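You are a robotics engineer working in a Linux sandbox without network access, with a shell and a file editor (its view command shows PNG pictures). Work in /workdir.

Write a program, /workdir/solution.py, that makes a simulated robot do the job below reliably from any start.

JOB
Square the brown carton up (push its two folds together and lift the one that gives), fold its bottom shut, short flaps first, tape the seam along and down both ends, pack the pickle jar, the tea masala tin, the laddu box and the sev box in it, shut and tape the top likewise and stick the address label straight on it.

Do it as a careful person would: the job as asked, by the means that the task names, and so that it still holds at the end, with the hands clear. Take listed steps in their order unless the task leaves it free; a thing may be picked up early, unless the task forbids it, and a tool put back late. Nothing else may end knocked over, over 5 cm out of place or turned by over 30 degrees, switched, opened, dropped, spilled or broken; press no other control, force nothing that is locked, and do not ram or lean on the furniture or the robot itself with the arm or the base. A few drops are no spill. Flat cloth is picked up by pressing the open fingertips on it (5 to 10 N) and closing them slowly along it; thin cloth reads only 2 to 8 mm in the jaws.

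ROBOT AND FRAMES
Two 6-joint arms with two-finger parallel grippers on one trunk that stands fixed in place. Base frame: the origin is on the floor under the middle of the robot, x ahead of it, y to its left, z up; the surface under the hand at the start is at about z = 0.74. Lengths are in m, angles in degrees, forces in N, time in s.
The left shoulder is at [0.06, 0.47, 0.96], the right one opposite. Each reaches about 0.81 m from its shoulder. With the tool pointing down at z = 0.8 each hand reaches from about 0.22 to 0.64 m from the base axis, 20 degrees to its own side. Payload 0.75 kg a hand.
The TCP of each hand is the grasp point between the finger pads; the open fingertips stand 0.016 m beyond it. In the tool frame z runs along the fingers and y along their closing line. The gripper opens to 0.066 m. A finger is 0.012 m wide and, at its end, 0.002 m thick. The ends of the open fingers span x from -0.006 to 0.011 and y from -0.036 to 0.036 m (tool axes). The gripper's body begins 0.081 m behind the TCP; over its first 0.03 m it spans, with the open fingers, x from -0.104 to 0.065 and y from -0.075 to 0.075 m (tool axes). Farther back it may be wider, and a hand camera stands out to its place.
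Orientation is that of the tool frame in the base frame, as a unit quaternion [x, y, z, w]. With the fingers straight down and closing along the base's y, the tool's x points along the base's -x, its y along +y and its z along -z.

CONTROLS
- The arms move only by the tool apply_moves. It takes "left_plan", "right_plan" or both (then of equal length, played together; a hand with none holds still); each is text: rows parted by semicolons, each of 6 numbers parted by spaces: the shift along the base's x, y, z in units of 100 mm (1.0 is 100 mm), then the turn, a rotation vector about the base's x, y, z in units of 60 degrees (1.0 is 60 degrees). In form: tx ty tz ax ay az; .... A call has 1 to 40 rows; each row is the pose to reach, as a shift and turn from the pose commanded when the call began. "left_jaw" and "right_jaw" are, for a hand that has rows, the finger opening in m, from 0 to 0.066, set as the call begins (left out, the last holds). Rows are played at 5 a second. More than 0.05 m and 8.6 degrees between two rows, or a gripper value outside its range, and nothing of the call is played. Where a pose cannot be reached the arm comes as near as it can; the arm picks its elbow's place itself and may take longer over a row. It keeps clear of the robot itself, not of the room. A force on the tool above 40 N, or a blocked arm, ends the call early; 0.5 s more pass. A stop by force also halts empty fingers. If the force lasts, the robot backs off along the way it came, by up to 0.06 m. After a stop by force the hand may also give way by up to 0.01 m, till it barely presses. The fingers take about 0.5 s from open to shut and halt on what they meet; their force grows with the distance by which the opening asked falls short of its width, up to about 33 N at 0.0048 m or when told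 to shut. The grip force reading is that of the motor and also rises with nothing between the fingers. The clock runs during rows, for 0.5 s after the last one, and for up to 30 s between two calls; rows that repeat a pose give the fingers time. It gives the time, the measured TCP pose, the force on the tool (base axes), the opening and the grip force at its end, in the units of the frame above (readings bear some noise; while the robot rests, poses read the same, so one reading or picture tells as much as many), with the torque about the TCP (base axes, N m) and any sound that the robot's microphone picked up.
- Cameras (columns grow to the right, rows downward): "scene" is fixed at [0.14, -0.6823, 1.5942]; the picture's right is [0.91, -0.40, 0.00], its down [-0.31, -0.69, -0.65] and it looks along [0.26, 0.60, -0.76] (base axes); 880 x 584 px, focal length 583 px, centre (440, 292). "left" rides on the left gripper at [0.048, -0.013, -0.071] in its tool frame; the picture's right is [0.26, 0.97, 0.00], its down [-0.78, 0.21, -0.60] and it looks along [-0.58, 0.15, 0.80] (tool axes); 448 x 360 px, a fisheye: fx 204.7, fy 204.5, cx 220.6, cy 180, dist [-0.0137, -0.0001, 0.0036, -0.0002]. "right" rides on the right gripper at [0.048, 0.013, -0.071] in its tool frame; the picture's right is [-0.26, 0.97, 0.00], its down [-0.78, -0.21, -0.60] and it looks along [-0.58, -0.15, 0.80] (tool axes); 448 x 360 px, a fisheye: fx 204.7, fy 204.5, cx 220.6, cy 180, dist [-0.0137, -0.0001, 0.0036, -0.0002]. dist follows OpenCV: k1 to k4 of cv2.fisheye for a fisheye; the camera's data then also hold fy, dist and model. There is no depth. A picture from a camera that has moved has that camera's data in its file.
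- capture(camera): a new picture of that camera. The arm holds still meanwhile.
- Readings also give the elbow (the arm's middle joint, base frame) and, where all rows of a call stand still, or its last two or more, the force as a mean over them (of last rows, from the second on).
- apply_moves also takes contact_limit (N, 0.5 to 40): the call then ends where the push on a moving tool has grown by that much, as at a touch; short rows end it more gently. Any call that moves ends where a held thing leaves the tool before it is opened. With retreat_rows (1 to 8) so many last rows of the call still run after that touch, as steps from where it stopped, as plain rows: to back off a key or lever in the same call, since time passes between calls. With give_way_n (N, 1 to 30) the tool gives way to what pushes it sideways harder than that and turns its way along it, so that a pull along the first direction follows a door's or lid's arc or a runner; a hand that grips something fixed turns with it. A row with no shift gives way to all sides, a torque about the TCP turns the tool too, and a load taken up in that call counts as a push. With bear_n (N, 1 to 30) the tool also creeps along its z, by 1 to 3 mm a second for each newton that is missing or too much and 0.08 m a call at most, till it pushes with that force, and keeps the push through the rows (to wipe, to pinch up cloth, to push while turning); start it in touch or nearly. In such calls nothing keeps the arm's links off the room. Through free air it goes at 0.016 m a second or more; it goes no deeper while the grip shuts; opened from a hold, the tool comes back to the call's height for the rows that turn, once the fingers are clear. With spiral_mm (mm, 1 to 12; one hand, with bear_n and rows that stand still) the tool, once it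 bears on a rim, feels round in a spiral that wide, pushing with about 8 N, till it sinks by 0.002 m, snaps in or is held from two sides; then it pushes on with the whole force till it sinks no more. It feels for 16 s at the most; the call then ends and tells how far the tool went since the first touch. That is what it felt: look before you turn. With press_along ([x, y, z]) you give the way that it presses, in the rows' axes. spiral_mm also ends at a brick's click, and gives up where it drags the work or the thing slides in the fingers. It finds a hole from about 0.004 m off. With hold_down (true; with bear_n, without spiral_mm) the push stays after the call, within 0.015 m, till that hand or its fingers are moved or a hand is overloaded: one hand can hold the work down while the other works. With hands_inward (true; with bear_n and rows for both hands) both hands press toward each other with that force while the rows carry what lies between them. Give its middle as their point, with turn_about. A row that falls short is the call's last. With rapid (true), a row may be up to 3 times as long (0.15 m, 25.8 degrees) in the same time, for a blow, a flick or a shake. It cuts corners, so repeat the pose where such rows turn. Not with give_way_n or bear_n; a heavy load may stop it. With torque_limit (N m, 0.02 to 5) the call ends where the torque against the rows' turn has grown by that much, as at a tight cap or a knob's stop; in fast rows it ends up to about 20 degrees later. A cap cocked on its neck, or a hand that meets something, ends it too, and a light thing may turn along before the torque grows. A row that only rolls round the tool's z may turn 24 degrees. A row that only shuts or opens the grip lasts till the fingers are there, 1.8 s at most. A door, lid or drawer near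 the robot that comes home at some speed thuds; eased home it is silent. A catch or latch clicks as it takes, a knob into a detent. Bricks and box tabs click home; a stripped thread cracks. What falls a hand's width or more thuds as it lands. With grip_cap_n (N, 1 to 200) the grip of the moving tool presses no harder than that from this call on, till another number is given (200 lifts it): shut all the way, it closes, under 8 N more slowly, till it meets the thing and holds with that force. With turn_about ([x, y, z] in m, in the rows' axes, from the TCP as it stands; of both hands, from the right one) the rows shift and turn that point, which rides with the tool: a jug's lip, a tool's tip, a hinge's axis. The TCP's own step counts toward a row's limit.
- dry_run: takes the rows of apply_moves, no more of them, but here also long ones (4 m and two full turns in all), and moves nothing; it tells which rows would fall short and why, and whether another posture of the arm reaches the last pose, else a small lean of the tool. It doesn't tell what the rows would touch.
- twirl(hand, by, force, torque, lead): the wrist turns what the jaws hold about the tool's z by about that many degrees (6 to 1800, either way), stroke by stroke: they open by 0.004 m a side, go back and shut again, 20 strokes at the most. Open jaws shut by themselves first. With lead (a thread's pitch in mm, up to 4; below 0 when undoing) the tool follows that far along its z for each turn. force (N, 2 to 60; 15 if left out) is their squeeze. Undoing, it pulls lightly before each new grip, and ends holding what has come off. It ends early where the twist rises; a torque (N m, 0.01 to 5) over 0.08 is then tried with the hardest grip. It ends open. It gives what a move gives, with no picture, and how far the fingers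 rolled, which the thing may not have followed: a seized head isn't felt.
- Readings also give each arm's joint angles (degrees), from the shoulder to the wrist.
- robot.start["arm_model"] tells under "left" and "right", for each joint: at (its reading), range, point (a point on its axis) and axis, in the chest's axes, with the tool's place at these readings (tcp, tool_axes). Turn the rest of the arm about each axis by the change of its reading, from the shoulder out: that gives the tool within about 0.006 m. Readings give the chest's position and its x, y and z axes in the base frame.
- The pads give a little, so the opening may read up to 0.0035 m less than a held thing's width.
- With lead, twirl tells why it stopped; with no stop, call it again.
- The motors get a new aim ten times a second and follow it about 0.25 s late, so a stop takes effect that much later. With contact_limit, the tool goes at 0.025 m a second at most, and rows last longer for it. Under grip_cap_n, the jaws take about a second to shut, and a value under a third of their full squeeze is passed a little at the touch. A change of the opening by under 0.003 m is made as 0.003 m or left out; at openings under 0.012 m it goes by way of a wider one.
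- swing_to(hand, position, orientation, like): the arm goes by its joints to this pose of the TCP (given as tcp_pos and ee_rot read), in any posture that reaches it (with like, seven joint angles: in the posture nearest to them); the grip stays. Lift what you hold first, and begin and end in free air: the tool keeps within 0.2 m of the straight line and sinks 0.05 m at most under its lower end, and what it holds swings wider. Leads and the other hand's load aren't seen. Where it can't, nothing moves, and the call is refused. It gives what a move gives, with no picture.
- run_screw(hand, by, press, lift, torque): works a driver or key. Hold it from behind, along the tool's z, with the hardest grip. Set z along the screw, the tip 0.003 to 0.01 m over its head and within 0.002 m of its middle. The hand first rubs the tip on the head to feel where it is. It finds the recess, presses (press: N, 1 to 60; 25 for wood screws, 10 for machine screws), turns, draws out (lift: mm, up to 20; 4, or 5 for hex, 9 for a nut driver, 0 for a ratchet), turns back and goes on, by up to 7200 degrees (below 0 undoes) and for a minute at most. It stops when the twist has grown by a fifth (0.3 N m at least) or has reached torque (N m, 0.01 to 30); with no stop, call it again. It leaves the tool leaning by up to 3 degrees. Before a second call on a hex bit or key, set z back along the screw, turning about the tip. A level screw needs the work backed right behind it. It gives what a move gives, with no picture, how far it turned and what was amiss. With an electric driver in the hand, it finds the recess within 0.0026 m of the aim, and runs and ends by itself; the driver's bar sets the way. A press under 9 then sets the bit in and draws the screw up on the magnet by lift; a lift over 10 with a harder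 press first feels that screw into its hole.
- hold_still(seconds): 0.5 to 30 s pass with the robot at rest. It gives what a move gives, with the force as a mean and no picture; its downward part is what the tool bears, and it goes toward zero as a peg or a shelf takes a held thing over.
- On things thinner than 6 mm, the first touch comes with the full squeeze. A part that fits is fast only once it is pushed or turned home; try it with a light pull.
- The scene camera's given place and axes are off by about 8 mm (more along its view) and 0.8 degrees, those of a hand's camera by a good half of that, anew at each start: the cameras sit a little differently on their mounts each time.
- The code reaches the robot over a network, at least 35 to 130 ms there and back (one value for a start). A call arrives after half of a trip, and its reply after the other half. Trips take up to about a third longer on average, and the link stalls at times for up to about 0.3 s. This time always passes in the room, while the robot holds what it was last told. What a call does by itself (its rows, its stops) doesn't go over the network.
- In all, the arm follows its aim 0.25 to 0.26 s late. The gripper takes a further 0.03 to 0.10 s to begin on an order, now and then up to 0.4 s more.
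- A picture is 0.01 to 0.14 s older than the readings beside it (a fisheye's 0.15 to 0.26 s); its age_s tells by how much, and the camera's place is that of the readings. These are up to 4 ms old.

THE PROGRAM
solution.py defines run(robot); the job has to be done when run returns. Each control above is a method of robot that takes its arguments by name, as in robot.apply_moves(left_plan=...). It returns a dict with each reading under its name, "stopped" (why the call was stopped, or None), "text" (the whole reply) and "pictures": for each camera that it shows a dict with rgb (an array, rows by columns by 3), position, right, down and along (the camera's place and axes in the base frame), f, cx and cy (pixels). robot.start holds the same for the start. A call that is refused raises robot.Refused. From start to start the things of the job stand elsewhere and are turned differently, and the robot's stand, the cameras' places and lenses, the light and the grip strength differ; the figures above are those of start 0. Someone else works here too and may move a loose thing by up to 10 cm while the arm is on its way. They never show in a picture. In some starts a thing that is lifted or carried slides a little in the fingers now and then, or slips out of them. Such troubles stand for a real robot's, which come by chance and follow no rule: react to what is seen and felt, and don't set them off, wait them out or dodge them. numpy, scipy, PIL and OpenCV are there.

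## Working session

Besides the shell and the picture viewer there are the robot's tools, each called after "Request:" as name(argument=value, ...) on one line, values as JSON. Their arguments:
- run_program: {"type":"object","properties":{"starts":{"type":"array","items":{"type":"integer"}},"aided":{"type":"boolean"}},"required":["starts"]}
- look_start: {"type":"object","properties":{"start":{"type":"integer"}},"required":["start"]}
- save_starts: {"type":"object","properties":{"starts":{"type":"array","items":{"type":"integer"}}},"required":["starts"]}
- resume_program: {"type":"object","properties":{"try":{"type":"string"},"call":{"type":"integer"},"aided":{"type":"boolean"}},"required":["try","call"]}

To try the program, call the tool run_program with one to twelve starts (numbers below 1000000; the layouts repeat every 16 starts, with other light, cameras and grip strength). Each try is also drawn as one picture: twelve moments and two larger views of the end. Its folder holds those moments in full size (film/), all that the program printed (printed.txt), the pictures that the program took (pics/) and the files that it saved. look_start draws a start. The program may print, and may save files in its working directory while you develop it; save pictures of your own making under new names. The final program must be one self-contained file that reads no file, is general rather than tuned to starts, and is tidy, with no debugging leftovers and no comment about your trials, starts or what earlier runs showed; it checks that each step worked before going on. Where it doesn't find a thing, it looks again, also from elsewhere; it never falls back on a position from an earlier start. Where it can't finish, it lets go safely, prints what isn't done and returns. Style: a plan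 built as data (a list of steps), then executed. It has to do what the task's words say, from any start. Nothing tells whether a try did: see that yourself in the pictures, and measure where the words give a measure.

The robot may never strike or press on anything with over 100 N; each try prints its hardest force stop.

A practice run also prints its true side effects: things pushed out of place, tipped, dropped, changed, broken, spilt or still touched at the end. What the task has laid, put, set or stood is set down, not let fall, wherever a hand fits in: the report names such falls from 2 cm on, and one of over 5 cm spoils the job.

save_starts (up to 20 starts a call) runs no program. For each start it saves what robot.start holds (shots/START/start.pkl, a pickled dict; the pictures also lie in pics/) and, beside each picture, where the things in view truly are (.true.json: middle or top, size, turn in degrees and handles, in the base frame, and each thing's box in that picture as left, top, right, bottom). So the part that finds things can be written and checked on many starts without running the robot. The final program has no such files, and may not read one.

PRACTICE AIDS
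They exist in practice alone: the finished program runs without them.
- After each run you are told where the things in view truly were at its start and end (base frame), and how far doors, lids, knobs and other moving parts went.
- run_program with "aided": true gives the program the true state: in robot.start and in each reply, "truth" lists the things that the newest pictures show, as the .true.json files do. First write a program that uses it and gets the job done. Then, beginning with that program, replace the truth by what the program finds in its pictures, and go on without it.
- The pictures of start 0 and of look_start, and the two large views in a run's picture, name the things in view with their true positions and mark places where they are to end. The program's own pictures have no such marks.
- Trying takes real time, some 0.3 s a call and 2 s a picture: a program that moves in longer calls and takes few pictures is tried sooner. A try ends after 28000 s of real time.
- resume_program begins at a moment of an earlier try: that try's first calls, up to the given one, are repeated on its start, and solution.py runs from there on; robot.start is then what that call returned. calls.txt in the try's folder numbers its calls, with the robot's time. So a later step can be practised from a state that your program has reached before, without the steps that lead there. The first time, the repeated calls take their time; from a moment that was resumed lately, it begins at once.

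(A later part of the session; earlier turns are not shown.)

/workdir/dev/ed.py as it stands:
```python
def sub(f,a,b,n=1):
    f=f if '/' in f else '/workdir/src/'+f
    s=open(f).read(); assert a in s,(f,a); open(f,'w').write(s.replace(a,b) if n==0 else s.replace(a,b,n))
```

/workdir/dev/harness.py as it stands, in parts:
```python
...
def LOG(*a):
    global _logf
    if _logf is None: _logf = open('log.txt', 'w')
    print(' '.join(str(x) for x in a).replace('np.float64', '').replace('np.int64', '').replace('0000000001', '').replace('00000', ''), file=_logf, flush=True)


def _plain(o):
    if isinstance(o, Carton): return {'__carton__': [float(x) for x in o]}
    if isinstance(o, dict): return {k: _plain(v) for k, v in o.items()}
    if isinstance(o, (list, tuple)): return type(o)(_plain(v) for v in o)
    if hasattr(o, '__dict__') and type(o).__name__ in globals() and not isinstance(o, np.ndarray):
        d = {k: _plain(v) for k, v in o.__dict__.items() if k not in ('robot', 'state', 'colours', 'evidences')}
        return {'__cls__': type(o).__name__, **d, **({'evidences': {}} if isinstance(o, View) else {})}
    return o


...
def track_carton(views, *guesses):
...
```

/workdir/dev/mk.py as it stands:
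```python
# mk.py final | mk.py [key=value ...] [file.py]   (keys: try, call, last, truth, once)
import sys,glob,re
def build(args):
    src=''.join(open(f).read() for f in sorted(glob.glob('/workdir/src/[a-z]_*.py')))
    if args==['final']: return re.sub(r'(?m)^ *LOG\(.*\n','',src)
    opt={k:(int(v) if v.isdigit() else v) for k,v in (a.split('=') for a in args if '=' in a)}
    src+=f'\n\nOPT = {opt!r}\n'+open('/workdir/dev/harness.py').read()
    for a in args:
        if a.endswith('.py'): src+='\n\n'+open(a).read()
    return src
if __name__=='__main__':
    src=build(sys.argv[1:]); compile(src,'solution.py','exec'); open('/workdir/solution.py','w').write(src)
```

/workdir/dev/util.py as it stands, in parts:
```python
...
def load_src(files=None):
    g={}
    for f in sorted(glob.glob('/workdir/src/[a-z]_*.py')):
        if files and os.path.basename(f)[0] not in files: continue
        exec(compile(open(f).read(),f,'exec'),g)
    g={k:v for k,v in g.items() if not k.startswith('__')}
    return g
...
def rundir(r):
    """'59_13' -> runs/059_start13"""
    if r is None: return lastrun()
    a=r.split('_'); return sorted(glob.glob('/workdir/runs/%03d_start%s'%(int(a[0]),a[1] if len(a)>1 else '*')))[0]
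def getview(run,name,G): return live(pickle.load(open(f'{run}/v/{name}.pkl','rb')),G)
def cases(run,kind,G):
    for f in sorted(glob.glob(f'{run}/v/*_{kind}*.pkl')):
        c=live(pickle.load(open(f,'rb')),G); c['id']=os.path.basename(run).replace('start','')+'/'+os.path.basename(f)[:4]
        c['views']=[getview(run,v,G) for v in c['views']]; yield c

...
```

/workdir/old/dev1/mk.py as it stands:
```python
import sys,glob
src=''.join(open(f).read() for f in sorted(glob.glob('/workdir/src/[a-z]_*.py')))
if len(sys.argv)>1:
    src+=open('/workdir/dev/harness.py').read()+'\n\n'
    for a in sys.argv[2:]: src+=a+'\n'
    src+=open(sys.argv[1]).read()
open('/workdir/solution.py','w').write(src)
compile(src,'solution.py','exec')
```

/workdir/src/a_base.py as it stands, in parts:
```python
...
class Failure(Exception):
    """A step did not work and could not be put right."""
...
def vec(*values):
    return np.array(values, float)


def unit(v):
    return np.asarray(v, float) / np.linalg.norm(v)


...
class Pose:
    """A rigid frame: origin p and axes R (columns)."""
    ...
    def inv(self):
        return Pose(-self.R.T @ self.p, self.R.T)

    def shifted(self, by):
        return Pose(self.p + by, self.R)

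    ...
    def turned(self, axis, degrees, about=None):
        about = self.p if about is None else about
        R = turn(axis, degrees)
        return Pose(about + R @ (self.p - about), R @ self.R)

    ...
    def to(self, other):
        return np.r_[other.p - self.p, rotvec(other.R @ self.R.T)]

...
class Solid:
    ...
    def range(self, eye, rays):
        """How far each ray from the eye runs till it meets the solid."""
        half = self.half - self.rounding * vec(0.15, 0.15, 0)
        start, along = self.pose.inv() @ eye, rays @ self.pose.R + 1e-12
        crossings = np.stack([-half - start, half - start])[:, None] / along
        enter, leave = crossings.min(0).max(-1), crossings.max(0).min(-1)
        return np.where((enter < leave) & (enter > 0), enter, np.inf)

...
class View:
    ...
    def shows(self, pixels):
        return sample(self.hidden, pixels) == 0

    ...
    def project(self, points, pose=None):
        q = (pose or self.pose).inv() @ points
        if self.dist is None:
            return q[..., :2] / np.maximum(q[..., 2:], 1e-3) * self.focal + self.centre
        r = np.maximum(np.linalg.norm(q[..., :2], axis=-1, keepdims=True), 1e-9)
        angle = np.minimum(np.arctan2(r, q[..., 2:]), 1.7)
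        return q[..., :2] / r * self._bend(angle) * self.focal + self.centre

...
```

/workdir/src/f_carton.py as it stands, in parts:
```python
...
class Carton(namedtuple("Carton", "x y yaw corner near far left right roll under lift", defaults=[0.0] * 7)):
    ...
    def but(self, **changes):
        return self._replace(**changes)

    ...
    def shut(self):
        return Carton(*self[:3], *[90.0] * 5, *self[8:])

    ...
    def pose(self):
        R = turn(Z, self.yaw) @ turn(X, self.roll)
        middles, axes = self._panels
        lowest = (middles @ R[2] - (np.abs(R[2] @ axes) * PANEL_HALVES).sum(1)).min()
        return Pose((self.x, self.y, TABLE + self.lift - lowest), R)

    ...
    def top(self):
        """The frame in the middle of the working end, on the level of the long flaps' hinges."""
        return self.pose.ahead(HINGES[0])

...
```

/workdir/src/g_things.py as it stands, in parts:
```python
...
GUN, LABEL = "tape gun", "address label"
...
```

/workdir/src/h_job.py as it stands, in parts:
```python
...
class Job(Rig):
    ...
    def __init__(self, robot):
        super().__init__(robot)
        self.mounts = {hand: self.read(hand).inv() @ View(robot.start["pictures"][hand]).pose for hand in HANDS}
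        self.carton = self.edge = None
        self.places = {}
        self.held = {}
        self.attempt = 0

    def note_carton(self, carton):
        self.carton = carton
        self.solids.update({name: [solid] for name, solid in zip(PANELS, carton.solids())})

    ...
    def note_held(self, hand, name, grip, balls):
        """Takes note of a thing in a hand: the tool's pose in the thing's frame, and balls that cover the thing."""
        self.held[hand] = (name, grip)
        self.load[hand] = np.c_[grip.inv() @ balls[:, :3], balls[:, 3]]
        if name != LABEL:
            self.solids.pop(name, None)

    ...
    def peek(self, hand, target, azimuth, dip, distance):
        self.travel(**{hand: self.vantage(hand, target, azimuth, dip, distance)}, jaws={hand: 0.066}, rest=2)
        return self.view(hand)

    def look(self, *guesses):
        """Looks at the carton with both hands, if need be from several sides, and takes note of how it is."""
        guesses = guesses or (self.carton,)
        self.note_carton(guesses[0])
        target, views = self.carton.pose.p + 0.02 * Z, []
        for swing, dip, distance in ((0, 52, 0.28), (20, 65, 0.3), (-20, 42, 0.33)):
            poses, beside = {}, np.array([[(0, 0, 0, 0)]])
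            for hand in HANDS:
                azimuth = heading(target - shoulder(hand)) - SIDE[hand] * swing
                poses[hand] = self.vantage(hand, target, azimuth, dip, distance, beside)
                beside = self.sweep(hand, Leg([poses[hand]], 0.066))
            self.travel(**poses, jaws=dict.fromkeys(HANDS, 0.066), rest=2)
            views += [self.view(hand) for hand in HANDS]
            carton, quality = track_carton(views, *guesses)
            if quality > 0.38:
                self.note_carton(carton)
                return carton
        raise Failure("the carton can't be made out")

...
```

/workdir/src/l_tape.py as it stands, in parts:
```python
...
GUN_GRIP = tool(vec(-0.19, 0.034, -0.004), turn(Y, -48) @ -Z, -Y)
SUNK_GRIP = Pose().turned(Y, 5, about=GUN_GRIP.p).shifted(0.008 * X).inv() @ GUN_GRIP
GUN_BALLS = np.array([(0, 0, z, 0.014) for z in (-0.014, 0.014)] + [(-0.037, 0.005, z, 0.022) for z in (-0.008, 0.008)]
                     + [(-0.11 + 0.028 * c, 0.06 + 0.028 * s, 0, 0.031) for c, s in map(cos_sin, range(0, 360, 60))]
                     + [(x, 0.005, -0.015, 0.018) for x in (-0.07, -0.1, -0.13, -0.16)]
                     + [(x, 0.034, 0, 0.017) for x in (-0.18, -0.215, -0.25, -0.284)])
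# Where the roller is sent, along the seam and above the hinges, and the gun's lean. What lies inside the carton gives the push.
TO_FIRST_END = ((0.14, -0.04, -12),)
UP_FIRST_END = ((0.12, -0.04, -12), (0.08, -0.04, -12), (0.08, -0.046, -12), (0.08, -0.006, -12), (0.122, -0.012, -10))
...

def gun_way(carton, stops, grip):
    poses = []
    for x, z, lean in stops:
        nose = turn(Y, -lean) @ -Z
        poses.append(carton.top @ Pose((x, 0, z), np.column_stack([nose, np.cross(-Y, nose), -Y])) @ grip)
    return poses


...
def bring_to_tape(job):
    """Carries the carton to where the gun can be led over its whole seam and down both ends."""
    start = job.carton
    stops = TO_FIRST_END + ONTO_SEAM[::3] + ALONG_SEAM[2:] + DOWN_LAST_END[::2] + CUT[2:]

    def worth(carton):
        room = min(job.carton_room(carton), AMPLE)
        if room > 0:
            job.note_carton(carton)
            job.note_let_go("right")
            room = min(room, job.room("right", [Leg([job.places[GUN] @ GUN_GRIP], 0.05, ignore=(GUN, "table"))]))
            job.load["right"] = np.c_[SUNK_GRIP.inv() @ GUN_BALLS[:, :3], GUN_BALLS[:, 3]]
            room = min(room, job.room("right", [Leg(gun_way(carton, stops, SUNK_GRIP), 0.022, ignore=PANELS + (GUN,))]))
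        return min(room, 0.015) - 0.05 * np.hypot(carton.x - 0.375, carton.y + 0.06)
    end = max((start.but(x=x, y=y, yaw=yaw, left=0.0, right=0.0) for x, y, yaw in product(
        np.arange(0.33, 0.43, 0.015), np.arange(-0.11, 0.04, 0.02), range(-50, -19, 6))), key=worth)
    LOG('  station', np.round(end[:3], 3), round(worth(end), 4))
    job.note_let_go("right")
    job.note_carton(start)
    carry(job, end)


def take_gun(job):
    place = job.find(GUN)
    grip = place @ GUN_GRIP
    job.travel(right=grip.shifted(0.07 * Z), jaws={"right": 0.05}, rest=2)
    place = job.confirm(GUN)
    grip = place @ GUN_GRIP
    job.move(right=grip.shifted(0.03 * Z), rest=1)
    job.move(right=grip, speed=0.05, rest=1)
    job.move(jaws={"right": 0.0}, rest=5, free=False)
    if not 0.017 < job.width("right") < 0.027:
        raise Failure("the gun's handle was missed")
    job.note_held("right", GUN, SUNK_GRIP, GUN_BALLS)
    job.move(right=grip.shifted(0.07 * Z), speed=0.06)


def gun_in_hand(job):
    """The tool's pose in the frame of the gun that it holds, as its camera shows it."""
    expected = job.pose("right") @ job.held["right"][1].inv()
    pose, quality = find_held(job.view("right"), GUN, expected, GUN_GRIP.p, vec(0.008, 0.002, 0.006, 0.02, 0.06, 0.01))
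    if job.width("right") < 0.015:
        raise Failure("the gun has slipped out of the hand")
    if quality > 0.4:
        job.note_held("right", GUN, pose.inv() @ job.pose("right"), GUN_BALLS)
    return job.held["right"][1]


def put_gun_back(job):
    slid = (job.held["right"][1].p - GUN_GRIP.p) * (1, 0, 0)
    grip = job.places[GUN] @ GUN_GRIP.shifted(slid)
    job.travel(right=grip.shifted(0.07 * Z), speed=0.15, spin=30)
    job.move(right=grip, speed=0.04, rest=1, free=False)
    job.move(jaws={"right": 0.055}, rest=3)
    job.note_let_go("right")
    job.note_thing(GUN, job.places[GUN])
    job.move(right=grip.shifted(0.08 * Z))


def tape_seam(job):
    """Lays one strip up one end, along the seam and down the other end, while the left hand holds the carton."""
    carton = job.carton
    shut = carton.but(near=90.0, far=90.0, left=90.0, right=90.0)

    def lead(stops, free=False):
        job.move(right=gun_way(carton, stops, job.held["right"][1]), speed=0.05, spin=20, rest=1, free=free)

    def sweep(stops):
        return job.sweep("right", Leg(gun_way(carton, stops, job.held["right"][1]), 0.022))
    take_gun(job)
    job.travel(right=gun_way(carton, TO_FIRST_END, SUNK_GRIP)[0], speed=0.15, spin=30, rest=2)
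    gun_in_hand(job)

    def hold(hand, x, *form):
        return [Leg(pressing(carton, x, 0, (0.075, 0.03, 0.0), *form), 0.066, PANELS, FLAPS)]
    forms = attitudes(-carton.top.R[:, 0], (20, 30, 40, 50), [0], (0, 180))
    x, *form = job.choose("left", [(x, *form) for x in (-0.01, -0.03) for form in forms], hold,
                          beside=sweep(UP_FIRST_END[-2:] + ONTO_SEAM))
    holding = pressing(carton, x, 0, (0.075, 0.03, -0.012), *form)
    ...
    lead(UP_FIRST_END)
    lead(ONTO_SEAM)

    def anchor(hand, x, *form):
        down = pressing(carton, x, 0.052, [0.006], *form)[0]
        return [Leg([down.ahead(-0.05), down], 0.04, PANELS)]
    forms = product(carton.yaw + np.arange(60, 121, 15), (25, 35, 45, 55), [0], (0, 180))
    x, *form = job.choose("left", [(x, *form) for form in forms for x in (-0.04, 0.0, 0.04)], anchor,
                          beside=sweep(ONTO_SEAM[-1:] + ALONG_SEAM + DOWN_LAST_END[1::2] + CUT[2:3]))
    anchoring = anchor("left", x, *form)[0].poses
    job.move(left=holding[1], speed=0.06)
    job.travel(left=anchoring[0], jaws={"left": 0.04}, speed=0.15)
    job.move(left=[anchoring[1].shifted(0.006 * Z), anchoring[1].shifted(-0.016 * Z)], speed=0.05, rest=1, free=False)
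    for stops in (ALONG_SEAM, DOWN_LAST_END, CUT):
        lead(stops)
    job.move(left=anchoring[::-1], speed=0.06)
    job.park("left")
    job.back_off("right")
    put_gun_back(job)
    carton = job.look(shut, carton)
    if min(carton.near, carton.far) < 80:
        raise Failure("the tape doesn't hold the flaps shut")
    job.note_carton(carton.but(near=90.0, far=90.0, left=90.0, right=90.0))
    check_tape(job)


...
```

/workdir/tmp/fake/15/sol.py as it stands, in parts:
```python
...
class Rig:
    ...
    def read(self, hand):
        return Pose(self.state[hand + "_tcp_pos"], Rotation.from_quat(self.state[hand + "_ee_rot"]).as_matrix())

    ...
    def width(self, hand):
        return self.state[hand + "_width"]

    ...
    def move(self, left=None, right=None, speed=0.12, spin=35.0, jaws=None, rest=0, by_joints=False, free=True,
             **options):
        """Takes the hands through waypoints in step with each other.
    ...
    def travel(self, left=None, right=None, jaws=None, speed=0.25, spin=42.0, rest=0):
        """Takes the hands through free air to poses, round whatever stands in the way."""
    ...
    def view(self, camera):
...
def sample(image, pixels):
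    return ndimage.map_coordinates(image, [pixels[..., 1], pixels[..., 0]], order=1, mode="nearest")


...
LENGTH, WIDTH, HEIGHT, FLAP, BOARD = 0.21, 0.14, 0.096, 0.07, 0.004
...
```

View /workdir/tmp/a.png

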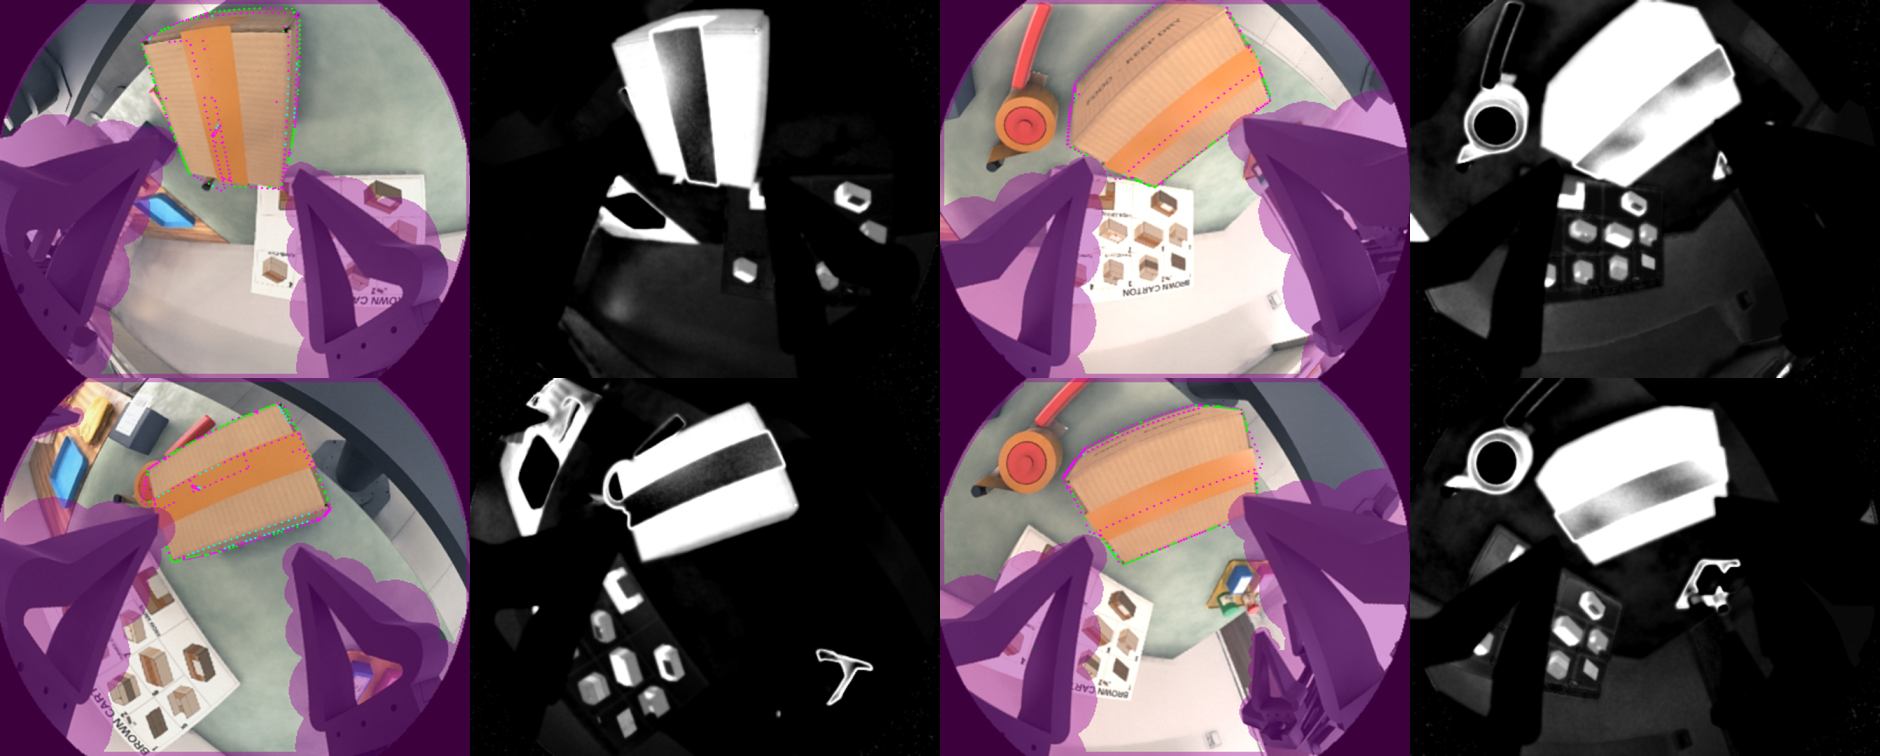

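```bash
cd /workdir/dev; python3 - <<'E'
from ed import sub
s=open('/workdir/src/l_tape.py').read()
i=s.index('    carton = job.look(shut, carton)')
s=s[:i]+'''    job.look(shut)
    bare = bare_spots(job)
    if len(bare) > min(job.attempt, 2) or any(abs(spot) < 0.15 for spot in bare):
        job.note_carton(carton.but(x=job.carton.x, y=job.carton.y, yaw=job.carton.yaw))
        raise Failure("the tape has gaps")


def tape_contrast(view, carton, spot):
    """How clearly a picture shows tape at a distance from the seam's middle; NaN if it doesn't show the spot."""
    down = max(abs(spot) - LENGTH / 2 - BOARD, 0)
    middle = carton.top @ vec(spot - np.sign(spot) * down, 0, BOARD / 2 - down)
    along, across, up = carton.top.R.T
    along, normal = (up, np.sign(spot) * along) if down else (along, up)
    offsets = np.array([(-0.038, -0.032), (-0.016, -0.01), (0.01, 0.016), (0.032, 0.038)])
    pixels = view.project(middle + offsets[..., None, None] * across + np.outer((-0.003, 0, 0.003), along))
    if unit(view.pose.p - middle) @ normal < 0.3 or not view.shows(pixels).all():
        return np.nan
    red, _, blue = (sample(view.rgb[..., i].astype(float), pixels).mean((1, 2)) for i in range(3))
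    if blue[[0, 3]].max() > 215:
        return np.nan
    changes = [min(values[1] - values[0], values[2] - values[3]) for values in (np.log(red / (blue + 1)), np.log(blue + 1))]
    return max(changes)


def bare_spots(job):
    """The places along the seam and down the ends where pictures show card and none shows tape."""
    carton = job.carton
    views = job.views + [job.peek(hand, carton.top @ vec(end * 0.109, 0, -0.02), carton.yaw + swing, 45, 0.2)
                         for hand, end, swing in (("left", -1, -15), ("right", 1, 130))]
    half = np.r_[np.arange(0.009, 0.1, 0.018), 0.121, 0.139, 0.158]
    contrasts = {spot: np.fmax.reduce([tape_contrast(view, carton, spot) for view in views]) for spot in np.r_[-half[::-1], half]}
    LOG('  tape', np.round(list(contrasts.values()), 2))
    return [spot for spot, contrast in contrasts.items() if contrast < 0.06]
'''
s=s.replace('shut = carton.but(near=90.0, far=90.0, left=90.0, right=90.0)','shut = carton.shut()')
open('/workdir/src/l_tape.py','w').write(s)
sub('h_job.py','''                self.note_carton(carton)
                return carton''','''                self.note_carton(carton)
                self.views = views
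                return carton''')
sub('h_job.py','''        self.places = {}
''','''        self.views = []
        self.places = {}
''')
sub('./harness.py',"if k not in ('robot', 'state', 'colours', 'evidences')}","if k not in ('robot', 'state', 'colours', 'evidences', 'views')}")
E
cat > /tmp/t.py <<'E'
import sys; sys.path.insert(0,'/workdir/dev')
from util import *
G=load_src(); G['LOG']=print; globals().update(G)
for r,names in (('63_1','0176_left 0177_right 0180_left 0183_right'),('64_1','0176_left 0177_right 0180_left 0181_right')):
    run=rundir(r); c=list(cases(run,'track',G))[-1]; K,q=track_carton(c['views'],c['found'].shut()); print(np.round(K[:3],3),q)
    half = np.r_[np.arange(0.009, 0.1, 0.018), 0.121, 0.139, 0.158]
    for n in names.split(): print(n,np.round([tape_contrast(getview(run,n,G),K,s) for s in np.r_[-half[::-1], half]],2))
E
python3 /tmp/t.py
```

```text
[ 0.435  0.139 -5.551] 0.5040214477211796
0176_left [ nan  nan  nan  nan  nan  nan  nan  nan  nan  nan 0.24 0.16 0.13 0.12 0.19  nan  nan  nan]
0177_right [ nan  nan  nan  nan  nan  nan  nan  nan  nan  nan  nan  nan  nan 0.19 0.13  nan  nan  nan]
0180_left [ 0.51  0.5   0.49 -0.   -0.01 -0.01  0.43  0.4   0.35  0.33   nan   nan   nan   nan   nan   nan   nan   nan]
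0183_right [ nan  nan  nan  nan  nan  nan  nan  nan  nan  nan  nan  nan 0.11 0.14 0.19  nan  nan  nan]
[  0.379  -0.082 -28.366] 0.43026706231454004
0176_left [ nan  nan  nan 0.52 0.44 0.4  0.43 0.48 0.54 0.58 0.6  0.59 0.6  0.61 0.64  nan  nan  nan]
0177_right [ nan  nan  nan 0.43 0.34 0.31 0.29 0.29 0.31 0.32 0.38 0.44 0.38 0.33 0.4   nan  nan  nan]
0180_left [ nan  nan  nan 0.57 0.57 0.58 0.59 0.56 0.55 0.54 0.54 0.57 0.6   nan  nan  nan  nan  nan]
0181_right [ nan  nan  nan 0.16  nan 0.37 0.45 0.5  0.46 0.41 0.37 0.35 0.39 0.4  0.43  nan  nan  nan]
```

```bash
cd /workdir/dev; python3 - <<'E'
from ed import sub
sub('l_tape.py','carton.yaw + swing, 45, 0.2)','carton.yaw + swing, 38, 0.2)')
sub('l_tape.py','("right", 1, 130)','("right", 1, 140)')
E
python3 mk.py try=062_start1 call=126 last=12 once=1
cat > lg <<'E'
#!/bin/bash
# lg RUN [START] : condensed log
for d in /workdir/runs/$(printf %03d $((10#$1)))_start${2:-*}; do echo "# $(basename $d)"; grep -v "${V:- mv\|vantage}" $d/log.txt | cut -c1-${W:-170}; done
E
chmod +x lg
```

```text
(no output)
```

Request:
resume_program(try="062_start1", call=126, aided=true)

```text
start 1: the program ran to its end; ended at 343 s after 27 calls; force stops 0; side effects: tape gun is still touched; picture: runs/065_start1/film.png
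truly, at the start (base frame, m): brown carton middle [0.427, 0.05, 0.742], turned -91.0 degrees; pickle jar middle [0.53, 0.464, 0.78], turned -54.0 degrees; brown carton inside top [0.384, 0.051, 0.813], turned -91.0 degrees; tea masala tin middle [0.576, 0.379, 0.779], turned -68.0 degrees; laddu box middle [0.44, 0.415, 0.764], turned -59.0 degrees; sev box middle [0.486, 0.33, 0.766], turned -59.0 degrees; address label middle [0.382, -0.46, 0.815], turned -82.0 degrees; brown carton back bottom flap middle [0.34, -0.088, 0.751], turned to 0.0 degrees (shut 90.0, open 0.0); brown carton front bottom flap middle [0.343, 0.052, 0.742], turned to 0.0 degrees (shut 90.0, open 0.0); brown carton back wall middle [0.424, -0.09, 0.751], turned to 178.0 degrees (shut 90.0, open 0.0); brown carton left bottom flap middle [0.347, 0.087, 0.748], turned to 0.0 degrees (shut 90.0, open 0.0); brown carton left wall middle [0.427, 0.085, 0.748], turned to 2.0 degrees (shut 90.0, open 0.0); brown carton back top flap middle [0.508, -0.091, 0.751], turned to 0.0 degrees (shut 90.0, open 0.0); brown carton front top flap middle [0.51, 0.049, 0.742], turned to 0.0 degrees (shut 90.0, open 0.0); brown carton left top flap middle [0.507, 0.084, 0.748], turned to 0.0 degrees (shut 90.0, open 0.0); yellow tray middle [0.505, 0.395, 0.746], turned -62.0 degrees
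truly, at the end (base frame, m): brown carton middle [0.343, -0.15, 0.859], turned -29.0 degrees; pickle jar middle [0.53, 0.464, 0.78], turned -54.0 degrees; brown carton inside top [0.378, -0.087, 0.901], turned -29.0 degrees; tea masala tin middle [0.576, 0.379, 0.779], turned -68.0 degrees; laddu box middle [0.44, 0.415, 0.764], turned -59.0 degrees; sev box middle [0.486, 0.33, 0.766], turned -59.0 degrees; address label middle [0.382, -0.46, 0.815], turned -82.0 degrees; red tape gun middle [0.441, -0.304, 0.769], turned 2.0 degrees; brown carton front top flap middle [0.344, -0.149, 0.775], turned to 1.3 degrees (shut 90.0, open 0.0); label feeder middle [0.408, -0.457, 0.777], turned -82.0 degrees; brown carton right top flap middle [0.472, -0.138, 0.779], turned to -0.0 degrees (shut 90.0, open 0.0); brown carton right wall middle [0.472, -0.138, 0.859], turned to 89.8 degrees (shut 90.0, open 0.0); brown carton right bottom flap middle [0.44, -0.121, 0.903], turned to 90.0 degrees (shut 90.0, open 0.0); brown carton front bottom flap middle [0.361, -0.118, 0.907], turned to 90.1 degrees (shut 90.0, open 0.0); brown carton back bottom flap middle [0.396, -0.055, 0.907], turned to 90.3 degrees (shut 90.0, open 0.0); brown carton back top flap middle [0.412, -0.024, 0.775], turned to 1.0 degrees (shut 90.0, open 0.0)
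truly, parts that move: brown carton back bottom flap turns from 90 (shut) to 0 (open) degrees: 0 at the start, 0 to 90.3 on the way, 90.3 at the end; brown carton front bottom flap turns from 90 (shut) to 0 (open) degrees: 0 at the start, 0 to 90.2 on the way, 90.1 at the end; brown carton back wall turns from 90 (shut) to 0 (open) degrees: 178 at the start, 88.9 to 178 on the way, 90.2 at the end; brown carton left bottom flap turns from 90 (shut) to 0 (open) degrees: 0 at the start, 0 to 90 on the way, 90 at the end; brown carton left wall turns from 90 (shut) to 0 (open) degrees: 2 at the start, 2 to 91.1 on the way, 89.8 at the end; brown carton back top flap turns from 90 (shut) to 0 (open) degrees: 0 at the start, 0 to 1 on the way, 1 at the end; brown carton front top flap turns from 90 (shut) to 0 (open) degrees: 0 at the start, 0 to 1.9 on the way, 1.3 at the end; brown carton left top flap turns from 90 (shut) to 0 (open) degrees: 0 at the start, 0 to 0 on the way, -0 at the end
```

```bash
cd /workdir; V=vantage dev/lg 65 | sed -n '/track/,$p'
```

```text
(no output)
```

```bash
cd /workdir; V=vantage dev/lg 65 | tail -18; cd dev; python3 show.py -r 65_1 -k scene -crop 200,0,650,300 -s 2
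```

```text
   mv 141 ('r', [-1, 0, 12, 0, -1, 1], [4, 3, 2])
  choose tape_seam left 0.0138 (0.0, (61.128965681422784), 55, 0, 180) 
   mv 142 ('l', [3, 2, 3, 0, 0, 1], [1, 0, -3])
   mv 143 ('l', [-3, -3, -2, 1, 2, -1], [-6, 4, -1])
   mv 144 ('l', [0, -2, 20, -2, 0, 1], [2, -1, 12])
  [145] heard rip, rip, rip
   mv 145 ('r', [-1, 1, 14, 0, -2, 1], [0, -4, -3])
  [146] heard rip, rip
   mv 146 ('r', [-13, 1, 5, 0, 0, 3], [-7, 3, -2])
  [147] heard snap
   mv 147 ('r', [-3, 0, 6, -1, -1, 2], [1, -4, -5])
   mv 148 ('l', [2, 5, -2, 0, 1, 0], [1, -1, -2])
   mv 149 ('l', [-1, -4, 15, 1, 0, -1], [3, 0, 2])
   mv 150 ('r', [-4, 2, 6, -1, -1, 2], [0, 0, -6])
   mv 151 ('r', [-4, -3, 11, 1, 3, 0], [-2, -2, -3])
  [152] stopped: stopped in row 7 (right hand): the held thing left the tool; the commanded pose is now the measured one
!! [152] attempt 0 Failure('a move was stopped: stopped in row 7 (right hand): the held thing left the tool; the commanded pose is now the measured one') [('tape_seam', 1
STOPPED at 7 tape the bottom
/workdir/runs/065_start1 1
```

View /workdir/tmp/a.png

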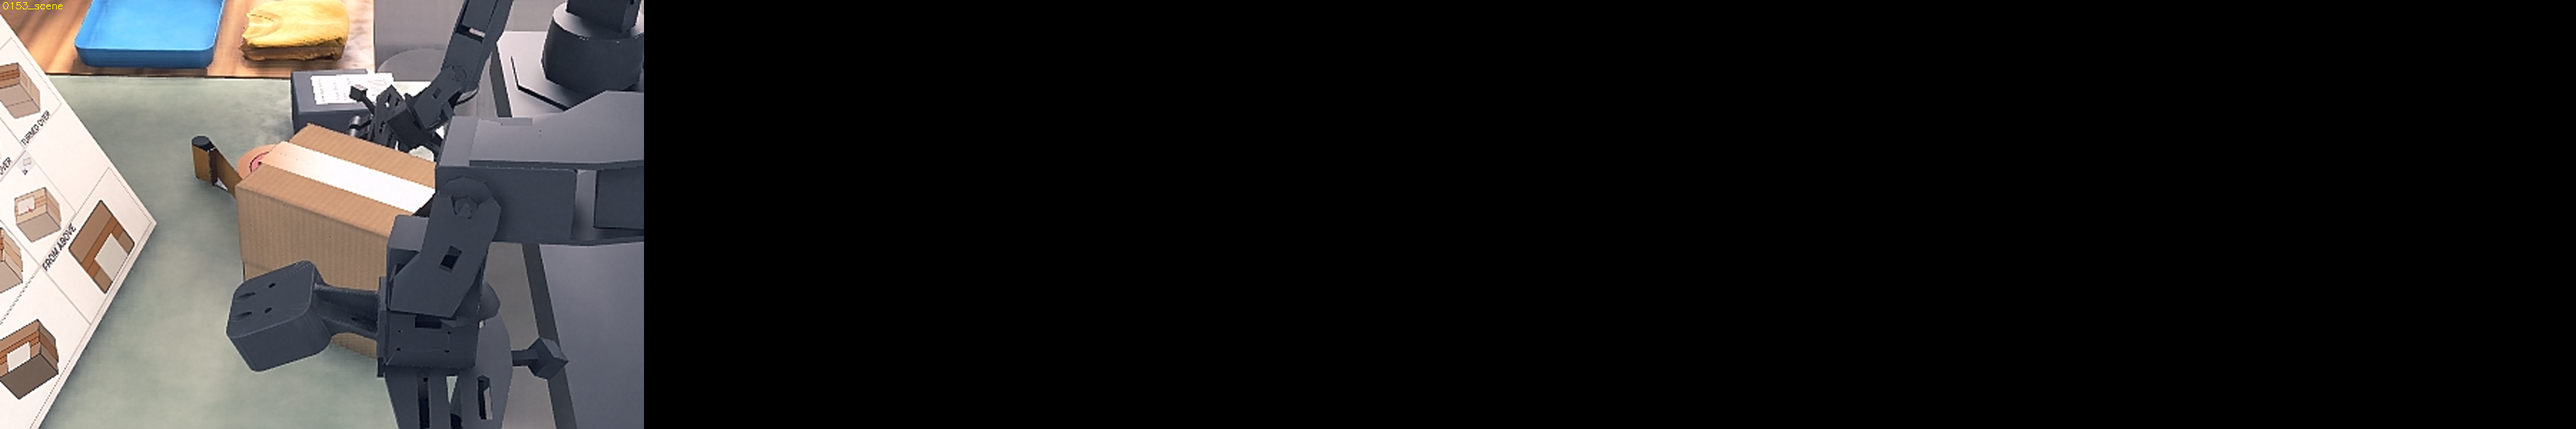

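```bash
cd /workdir; cat > dev/rl.py <<'E'
# rl.py run first last [text] : replies
from util import *
run=rundir(sys.argv[1]); a,b=int(sys.argv[2]),int(sys.argv[3]); f=open(run+'/log.pkl','rb')
while True:
    try: e=pickle.load(f)
    except EOFError: break
    if a<=e['n']<=b and e['name']!='capture':
        s=e['state']; print(e['n'],e['name'][:5],s['time_s'],*[(h[0],s[h+'_tcp_pos'],s[h+'_width'],s[h+'_grip_force']) for h in ('left','right') if h+'_plan' in e['kw']],{k:v for k,v in e['kw'].items() if 'plan' not in k},e['reply'].get('heard') or '')
        if len(sys.argv)>4: print(e['reply']['text'])
E
cd dev; python3 rl.py 65_1 133 152; python3 rl.py 65_1 152 152 t | head -8; python3 rl.py 64_1 164 172; cat ../runs/065_start1/printed.txt | tail
```

```text
133 apply 277.0 ('r', [0.4124, -0.2879, 0.7689], 0.0219, 25.6) {'right_jaw': 0.0} 
134 apply 279.0 ('r', [0.4036, -0.2959, 0.8325], 0.0218, 25.1) {} 
135 apply 286.1 ('r', [0.5719, -0.1892, 1.0357], 0.0218, 24.5) {} 
137 apply 288.6 ('l', [0.334, -0.0703, 0.9848], 0.066, 0.0) {'left_jaw': 0.066} 
138 apply 291.2 ('l', [0.3417, -0.0711, 0.9253], 0.066, 0.1) {} 
139 apply 292.5 ('r', [0.5688, -0.1924, 1.0387], 0.0218, 24.8) {} 
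140 apply 296.3 ('r', [0.546, -0.1817, 1.07], 0.0219, 25.0) {} rip, rip
141 apply 300.9 ('r', [0.4245, -0.1114, 1.1037], 0.0219, 25.1) {} rip
142 apply 302.5 ('l', [0.3397, -0.0689, 0.9475], 0.066, 0.1) {} 
143 apply 309.2 ('l', [0.4325, -0.0035, 0.9579], 0.0399, 0.0) {'left_jaw': 0.04} 
144 apply 311.4 ('l', [0.4173, -0.0379, 0.9343], 0.0399, 0.1) {} 
145 apply 315.6 ('r', [0.2872, -0.0323, 1.1049], 0.0218, 24.7) {} rip, rip, rip
146 apply 323.1 ('r', [0.1565, 0.0385, 0.9852], 0.0231, 24.6) {} rip, rip
147 apply 327.3 ('r', [0.1679, 0.0357, 1.0255], 0.023, 25.5) {} snap
148 apply 329.1 ('l', [0.4377, 0.0047, 0.9572], 0.0399, 0.1) {} 
149 apply 333.6 ('l', [0.3335, 0.416, 1.0353], 0.0399, 0.0) {} 
150 apply 334.8 ('r', [0.1478, 0.0309, 1.0655], 0.023, 24.6) {} 
151 apply 340.8 ('r', [0.4067, -0.2964, 0.8488], 0.0224, 24.8) {} 
152 apply 343.3 ('r', [0.4138, -0.2898, 0.8033], 0.0, 17.7) {} 
152 apply 343.3 ('r', [0.4138, -0.2898, 0.8033], 0.0, 17.7) {} 
time_s: 343.3
left_tcp_pos: [0.3315, 0.4173, 1.0341]
left_ee_rot: [0.006, 1.0, -0.017, 0.012]
left_ft_force: [0.1, -0.2, -0.2]
left_torque: [0.0, 0.12, 0.01]
left_width: 0.0399
left_grip_force: 0.0
164 apply 336.9 ('r', [0.1472, 0.031, 1.0661], 0.023, 24.6) {} 
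166 apply 343.0 ('r', [0.4063, -0.2961, 0.8484], 0.0224, 24.8) {} 
168 apply 346.2 ('r', [0.4133, -0.2901, 0.7699], 0.0221, 24.9) {} 
170 apply 347.9 ('r', [0.4151, -0.2871, 0.771], 0.0551, 0.1) {'right_jaw': 0.055} 
172 apply 349.5 ('r', [0.4122, -0.2918, 0.8488], 0.0551, 0.1) {} 
```

```bash
cd /workdir/dev; python3 - <<'E'
from ed import sub
sub('l_tape.py','''        job.note_held("right", GUN, pose.inv() @ job.pose("right"), GUN_BALLS)
''','''        job.note_held("right", GUN, pose.inv() @ job.pose("right"), GUN_BALLS)
    LOG('  grip', (GUN_GRIP.to(job.held["right"][1]) * np.repeat([1000, 57.3], 3)).round(1), round(quality, 2), job.width("right"))
''')
sub('l_tape.py','''    slid = (job.held["right"][1].p - GUN_GRIP.p) * (1, 0, 0)
    grip = job.places[GUN] @ GUN_GRIP.shifted(slid)
    job.travel(right=grip.shifted(0.07 * Z), speed=0.15, spin=30)
    job.move(right=grip, speed=0.04, rest=1, free=False)
''','''    job.travel(right=(job.places[GUN] @ gun_in_hand(job)).shifted(0.06 * Z), speed=0.15, spin=30, rest=2)
    grip = job.places[GUN] @ gun_in_hand(job)
    job.move(right=grip.shifted(0.025 * Z), speed=0.05, rest=1)
    job.move(right=grip.shifted(-0.003 * Z), speed=0.03, rest=1, free=False)
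''')
sub('l_tape.py','''    job.move(right=grip.shifted(0.07 * Z), speed=0.06)
''','''    job.move(right=grip.shifted(0.07 * Z), speed=0.06, rest=2)
    gun_in_hand(job)
''')
sub('l_tape.py','''        job.move(right=gun_way(carton, stops, job.held["right"][1]), speed=0.05, spin=20, rest=1, free=free)
''','''        job.move(right=gun_way(carton, stops, job.held["right"][1]), speed=0.05, spin=20, rest=1, free=free)
        LOG('  (', (lambda old: (gun_in_hand(job), job.held.update(right=old)))(job.held["right"]) and '')
''')
sub('l_tape.py','gun_way(carton, TO_FIRST_END, SUNK_GRIP)[0]','gun_way(carton, TO_FIRST_END, job.held["right"][1])[0]')
E
python3 mk.py try=062_start1 call=126 last=12 once=1
```

```text
(no output)
```

Request:
resume_program(try="062_start1", call=126, aided=true)

```text
start 1: the program ran to its end; ended at 364 s after 46 calls; force stops 0; side effects: none; picture: runs/066_start1/film.png
truly, at the start (base frame, m): brown carton middle [0.427, 0.05, 0.742], turned -91.0 degrees; pickle jar middle [0.53, 0.464, 0.78], turned -54.0 degrees; brown carton inside top [0.384, 0.051, 0.813], turned -91.0 degrees; tea masala tin middle [0.576, 0.379, 0.779], turned -68.0 degrees; laddu box middle [0.44, 0.415, 0.764], turned -59.0 degrees; sev box middle [0.486, 0.33, 0.766], turned -59.0 degrees; address label middle [0.382, -0.46, 0.815], turned -82.0 degrees; brown carton back bottom flap middle [0.34, -0.088, 0.751], turned to 0.0 degrees (shut 90.0, open 0.0); brown carton front bottom flap middle [0.343, 0.052, 0.742], turned to 0.0 degrees (shut 90.0, open 0.0); brown carton back wall middle [0.424, -0.09, 0.751], turned to 178.0 degrees (shut 90.0, open 0.0); brown carton left bottom flap middle [0.347, 0.087, 0.748],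 turned to 0.0 degrees (shut 90.0, open 0.0); brown carton left wall middle [0.427, 0.085, 0.748], turned to 2.0 degrees (shut 90.0, open 0.0); brown carton back top flap middle [0.508, -0.091, 0.751], turned to 0.0 degrees (shut 90.0, open 0.0); brown carton front top flap middle [0.51, 0.049, 0.742], turned to 0.0 degrees (shut 90.0, open 0.0); brown carton left top flap middle [0.507, 0.084, 0.748], turned to 0.0 degrees (shut 90.0, open 0.0); yellow tray middle [0.505, 0.395, 0.746], turned -62.0 degrees
truly, at the end (base frame, m): brown carton middle [0.343, -0.15, 0.859], turned -29.0 degrees; pickle jar middle [0.53, 0.464, 0.78], turned -54.0 degrees; brown carton inside top [0.378, -0.087, 0.901], turned -29.0 degrees; tea masala tin middle [0.576, 0.379, 0.779], turned -68.0 degrees; laddu box middle [0.44, 0.415, 0.764], turned -59.0 degrees; sev box middle [0.486, 0.33, 0.766], turned -59.0 degrees; address label middle [0.382, -0.46, 0.815], turned -82.0 degrees; brown carton right wall middle [0.47, -0.139, 0.859], turned to 90.4 degrees (shut 90.0, open 0.0); brown carton left bottom flap middle [0.315, -0.052, 0.903], turned to 90.0 degrees (shut 90.0, open 0.0); brown carton left wall middle [0.284, -0.035, 0.859], turned to 90.4 degrees (shut 90.0, open 0.0); brown carton right bottom flap middle [0.439, -0.122, 0.903], turned to 90.0 degrees (shut 90.0, open 0.0); red tape gun middle [0.436, -0.282, 0.769], turned -9.0 degrees; brown carton right top flap middle [0.47, -0.139, 0.779], turned to -0.0 degrees (shut 90.0, open 0.0); brown carton back bottom flap middle [0.394, -0.055, 0.907], turned to 90.3 degrees (shut 90.0, open 0.0); brown carton front bottom flap middle [0.36, -0.119, 0.907], turned to 90.0 degrees (shut 90.0, open 0.0); brown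 carton left top flap middle [0.284, -0.035, 0.779], turned to -0.0 degrees (shut 90.0, open 0.0)
truly, parts that move: brown carton back bottom flap turns from 90 (shut) to 0 (open) degrees: 0 at the start, 0 to 90.3 on the way, 90.3 at the end; brown carton front bottom flap turns from 90 (shut) to 0 (open) degrees: 0 at the start, 0 to 90.1 on the way, 90 at the end; brown carton back wall turns from 90 (shut) to 0 (open) degrees: 178 at the start, 88.9 to 178 on the way, 89.6 at the end; brown carton left bottom flap turns from 90 (shut) to 0 (open) degrees: 0 at the start, 0 to 90 on the way, 90 at the end; brown carton left wall turns from 90 (shut) to 0 (open) degrees: 2 at the start, 2 to 91.1 on the way, 90.4 at the end; brown carton back top flap turns from 90 (shut) to 0 (open) degrees: 0 at the start, 0 to 1.1 on the way, 0.2 at the end; brown carton front top flap turns from 90 (shut) to 0 (open) degrees: 0 at the start, 0 to 2.1 on the way, 2.1 at the end; brown carton left top flap turns from 90 (shut) to 0 (open) degrees: 0 at the start, 0 to 0 on the way, -0 at the end
```

```bash
cd /workdir; V="vantage\|held \[\|  ( " dev/lg 66
```

```text
# 066_start1
== 7 tape the bottom [126] sim 263 real 0
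   mv 127 ('r', [-3, -3, -5, 0, 0, 0], [-5, -1, -1])
  find [128] tape gun [ 589. -341.] -6.3 q0.73 0.2s err [9. 6.] 0.7
   mv 129 ('r', [1, 2, 6, -1, 2, 0], [2, 0, 2])
  find [130] tape gun [ 589. -342.] -6.5 q0.69 0.2s err [9. 5.] 0.5
   mv 131 ('r', [-1, 0, 0, 0, 0, 0], [1, 0, 2])
   mv 132 ('r', [3, 1, -1, 0, 0, 0], [-2, -1, 2])
   mv 133 ('r', [1, 0, 0, 0, 0, 0], [-2, 0, 2])
   mv 134 ('r', [-5, -2, -7, -1, 1, 0], [2, 2, -8])
  grip [ 2.9  0.4 -3.3  0.7 -5.6  0.1] 0.65 0.0218
   mv 136 ('r', [7, 4, -13, -3, 3, -1], [9, 2, -2])
  grip [ 1.8 -0.9 -3.   0.3 -5.1  0.1] 0.62 0.0218
  choose tape_seam left 0.0182 (-0.03, (151.12896568142278), 50, 0, 180) 
   mv 138 ('l', [-2, 1, -4, 0, 0, 0], [1, 0, 2])
   mv 139 ('l', [3, -2, 22, -2, -1, 0], [0, -2, 12])
   mv 140 ('r', [2, -1, 1, 0, 0, 0], [7, 2, -2])
  grip [ 2.9 -0.2 -3.9  0.7 -5.2  0.5] 0.85 0.0218
  [142] heard rip, rip
   mv 142 ('r', [0, -2, 3, 0, 0, 0], [-7, -2, -7])
  grip [ 0.6 -0.3 -4.   0.3 -5.1 -0.6] 0.8 0.0219
  [144] heard rip
   mv 144 ('r', [-2, 1, 11, 0, -1, 1], [4, 4, 1])
  grip [ 0.  -0.6 -3.8  0.5 -4.9 -0.2] 0.81 0.0219
  choose tape_seam left 0.016 (0.0, (61.128965681422784), 55, 0, 180) 
   mv 146 ('l', [3, 1, 2, 0, 0, 1], [1, 0, -2])
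   mv 147 ('l', [-3, -2, -2, 1, 2, -1], [-6, 4, -1])
   mv 148 ('l', [1, -4, 20, -2, 0, 1], [3, -3, 16])
  [149] heard snap, rip
   mv 149 ('r', [-3, 0, 13, 0, -2, 1], [-1, -3, -2])
  grip [ 0.2 -0.8 -3.7  0.5 -5.   0.2] 0.84 0.0219
  [151] heard snap, rip, rip
   mv 151 ('r', [-1, 0, 22, -4, -3, 4], [-2, 2, 8])
  grip [ 1.8 -0.9 -3.   0.3 -5.1  0.1] 0.22 0.0233
  [153] heard rip, rip
   mv 153 ('r', [-5, 2, 9, 0, -1, 2], [0, -3, -4])
  grip [ 1.8 -0.9 -3.   0.3 -5.1  0.1] 0.38 0.0228
   mv 155 ('l', [1, 4, -3, 0, 1, 0], [0, 1, -2])
   mv 156 ('l', [0, -4, 15, 1, 0, -1], [4, -1, 2])
   mv 157 ('r', [-5, 2, 7, -1, -1, 2], [0, 0, -6])
  grip [-11.6  -2.6   0.6   0.5  -3.    0.7] 0.49 0.0226
  [159] heard snap
   mv 159 ('r', [-4, -3, 9, 1, 3, 0], [-1, -2, -2])
  grip [-11.6  -2.6   0.6   0.5  -3.    0.7] 0.33 0.0221
   mv 161 ('r', [1, 0, -1, 0, 0, 0], [-1, -2, -1])
   mv 162 ('r', [1, 1, 1, 0, 0, 0], [-2, -1, 0])
   mv 163 ('r', [2, 1, 1, 0, 0, 0], [0, -1, 1])
   mv 164 ('r', [1, 0, 2, 0, 0, 0], [1, 0, -2])
   mv 165 ('l', [2, 0, -8, 0, 0, 0], [-2, 5, -1]) ('r', [4, 1, 2, -1, 2, -1], [1, 1, -1])
  track [167] (378 -84 -27.9 th90.0 n90 f90 l90 r90 R0) q0.45 0.2s true (377 -87 -29.0 th90.4 n90 f90 l90 r90 R0)
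   mv 168 ('l', [-1, 1, 2, 0, 0, -1], [0, -5, 1])
   mv 170 ('r', [0, 0, -7, -1, 0, 0], [-7, -1, 0])
  tape [ 0.03  0.02  0.76  0.65  0.6   0.59  0.    0.5   0.55  0.59  0.04 -0.01 -0.    0.    0.67  0.4   0.42  0.41]
!! [171] attempt 0 Failure('the tape has gaps') [('tape_seam', 1770)]
STOPPED at 7 tape the bottom
```

```bash
cd /workdir/dev; python3 - <<'E'
from ed import sub
s=open('/workdir/src/l_tape.py').read()
i,j=s.index('TO_FIRST_END = '),s.index('\n\ndef gun_way')
s=s[:i]+'''TO_FIRST_END = ((0.14, -0.042, -12),)
UP_FIRST_END = ((0.12, -0.042, -12), (0.078, -0.042, -12), (0.078, -0.049, -12), (0.078, 0.0, -12), (0.122, -0.008, -10))
ONTO_SEAM = ((0.125, 0.024, -3), (0.092, 0.024, 3), (0.09, -0.008, 4), (0.04, -0.008, 6))
ALONG_SEAM = ((0.0, -0.008, 8), (-0.05, -0.009, 10), (-0.1, -0.009, 12))
ROUND_LAST_EDGE = ((-0.1, 0.026, 20), (-0.12, 0.026, 45), (-0.138, 0.018, 60), (-0.135, -0.011, 65), (-0.106, -0.011, 65),
                   (-0.096, 0.005, 65), (-0.135, -0.002, 65))
DOWN_LAST_END = ((-0.135, -0.02, 65), (-0.096, -0.02, 65), (-0.096, -0.042, 65))
CUT = ((-0.098, -0.045, 52), (-0.098, -0.048, 42), (-0.1, -0.05, 34), (-0.15, -0.05, 42))
'''+s[j:]
s=s.replace('ALONG_SEAM[2:] + DOWN_LAST_END[::2] + CUT[2:]','ALONG_SEAM[2:] + ROUND_LAST_EDGE[1:3] + DOWN_LAST_END[::2] + CUT[2:]')
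s=s.replace('ALONG_SEAM + DOWN_LAST_END[1::2] + CUT[2:3]','ALONG_SEAM + ROUND_LAST_EDGE[1::2] + CUT[2:3]')
s=s.replace('(ALONG_SEAM, DOWN_LAST_END, CUT)','(ALONG_SEAM, ROUND_LAST_EDGE, DOWN_LAST_END, CUT)')
s=s.replace('''        LOG('  (', (lambda old: (gun_in_hand(job), job.held.update(right=old)))(job.held["right"]) and '')\n''','')
s=s.replace('''    job.move(right=grip.shifted(0.07 * Z), speed=0.06, rest=2)
    gun_in_hand(job)
''','''    job.move(right=grip.shifted(0.07 * Z), speed=0.06, rest=2)
''').replace('gun_way(carton, TO_FIRST_END, job.held["right"][1])[0]','gun_way(carton, TO_FIRST_END, gun_in_hand(job))[0]')
s=s.replace('''SUNK_GRIP = Pose().turned(Y, 5, about=GUN_GRIP.p).shifted(0.008 * X).inv() @ GUN_GRIP''','''SUNK_GRIP = GUN_GRIP.turned(Y, -5).shifted(-0.003 * Z)''')
open('/workdir/src/l_tape.py','w').write(s)
E
python3 mk.py try=062_start1 call=126 last=12 once=1
```

```text
(no output)
```

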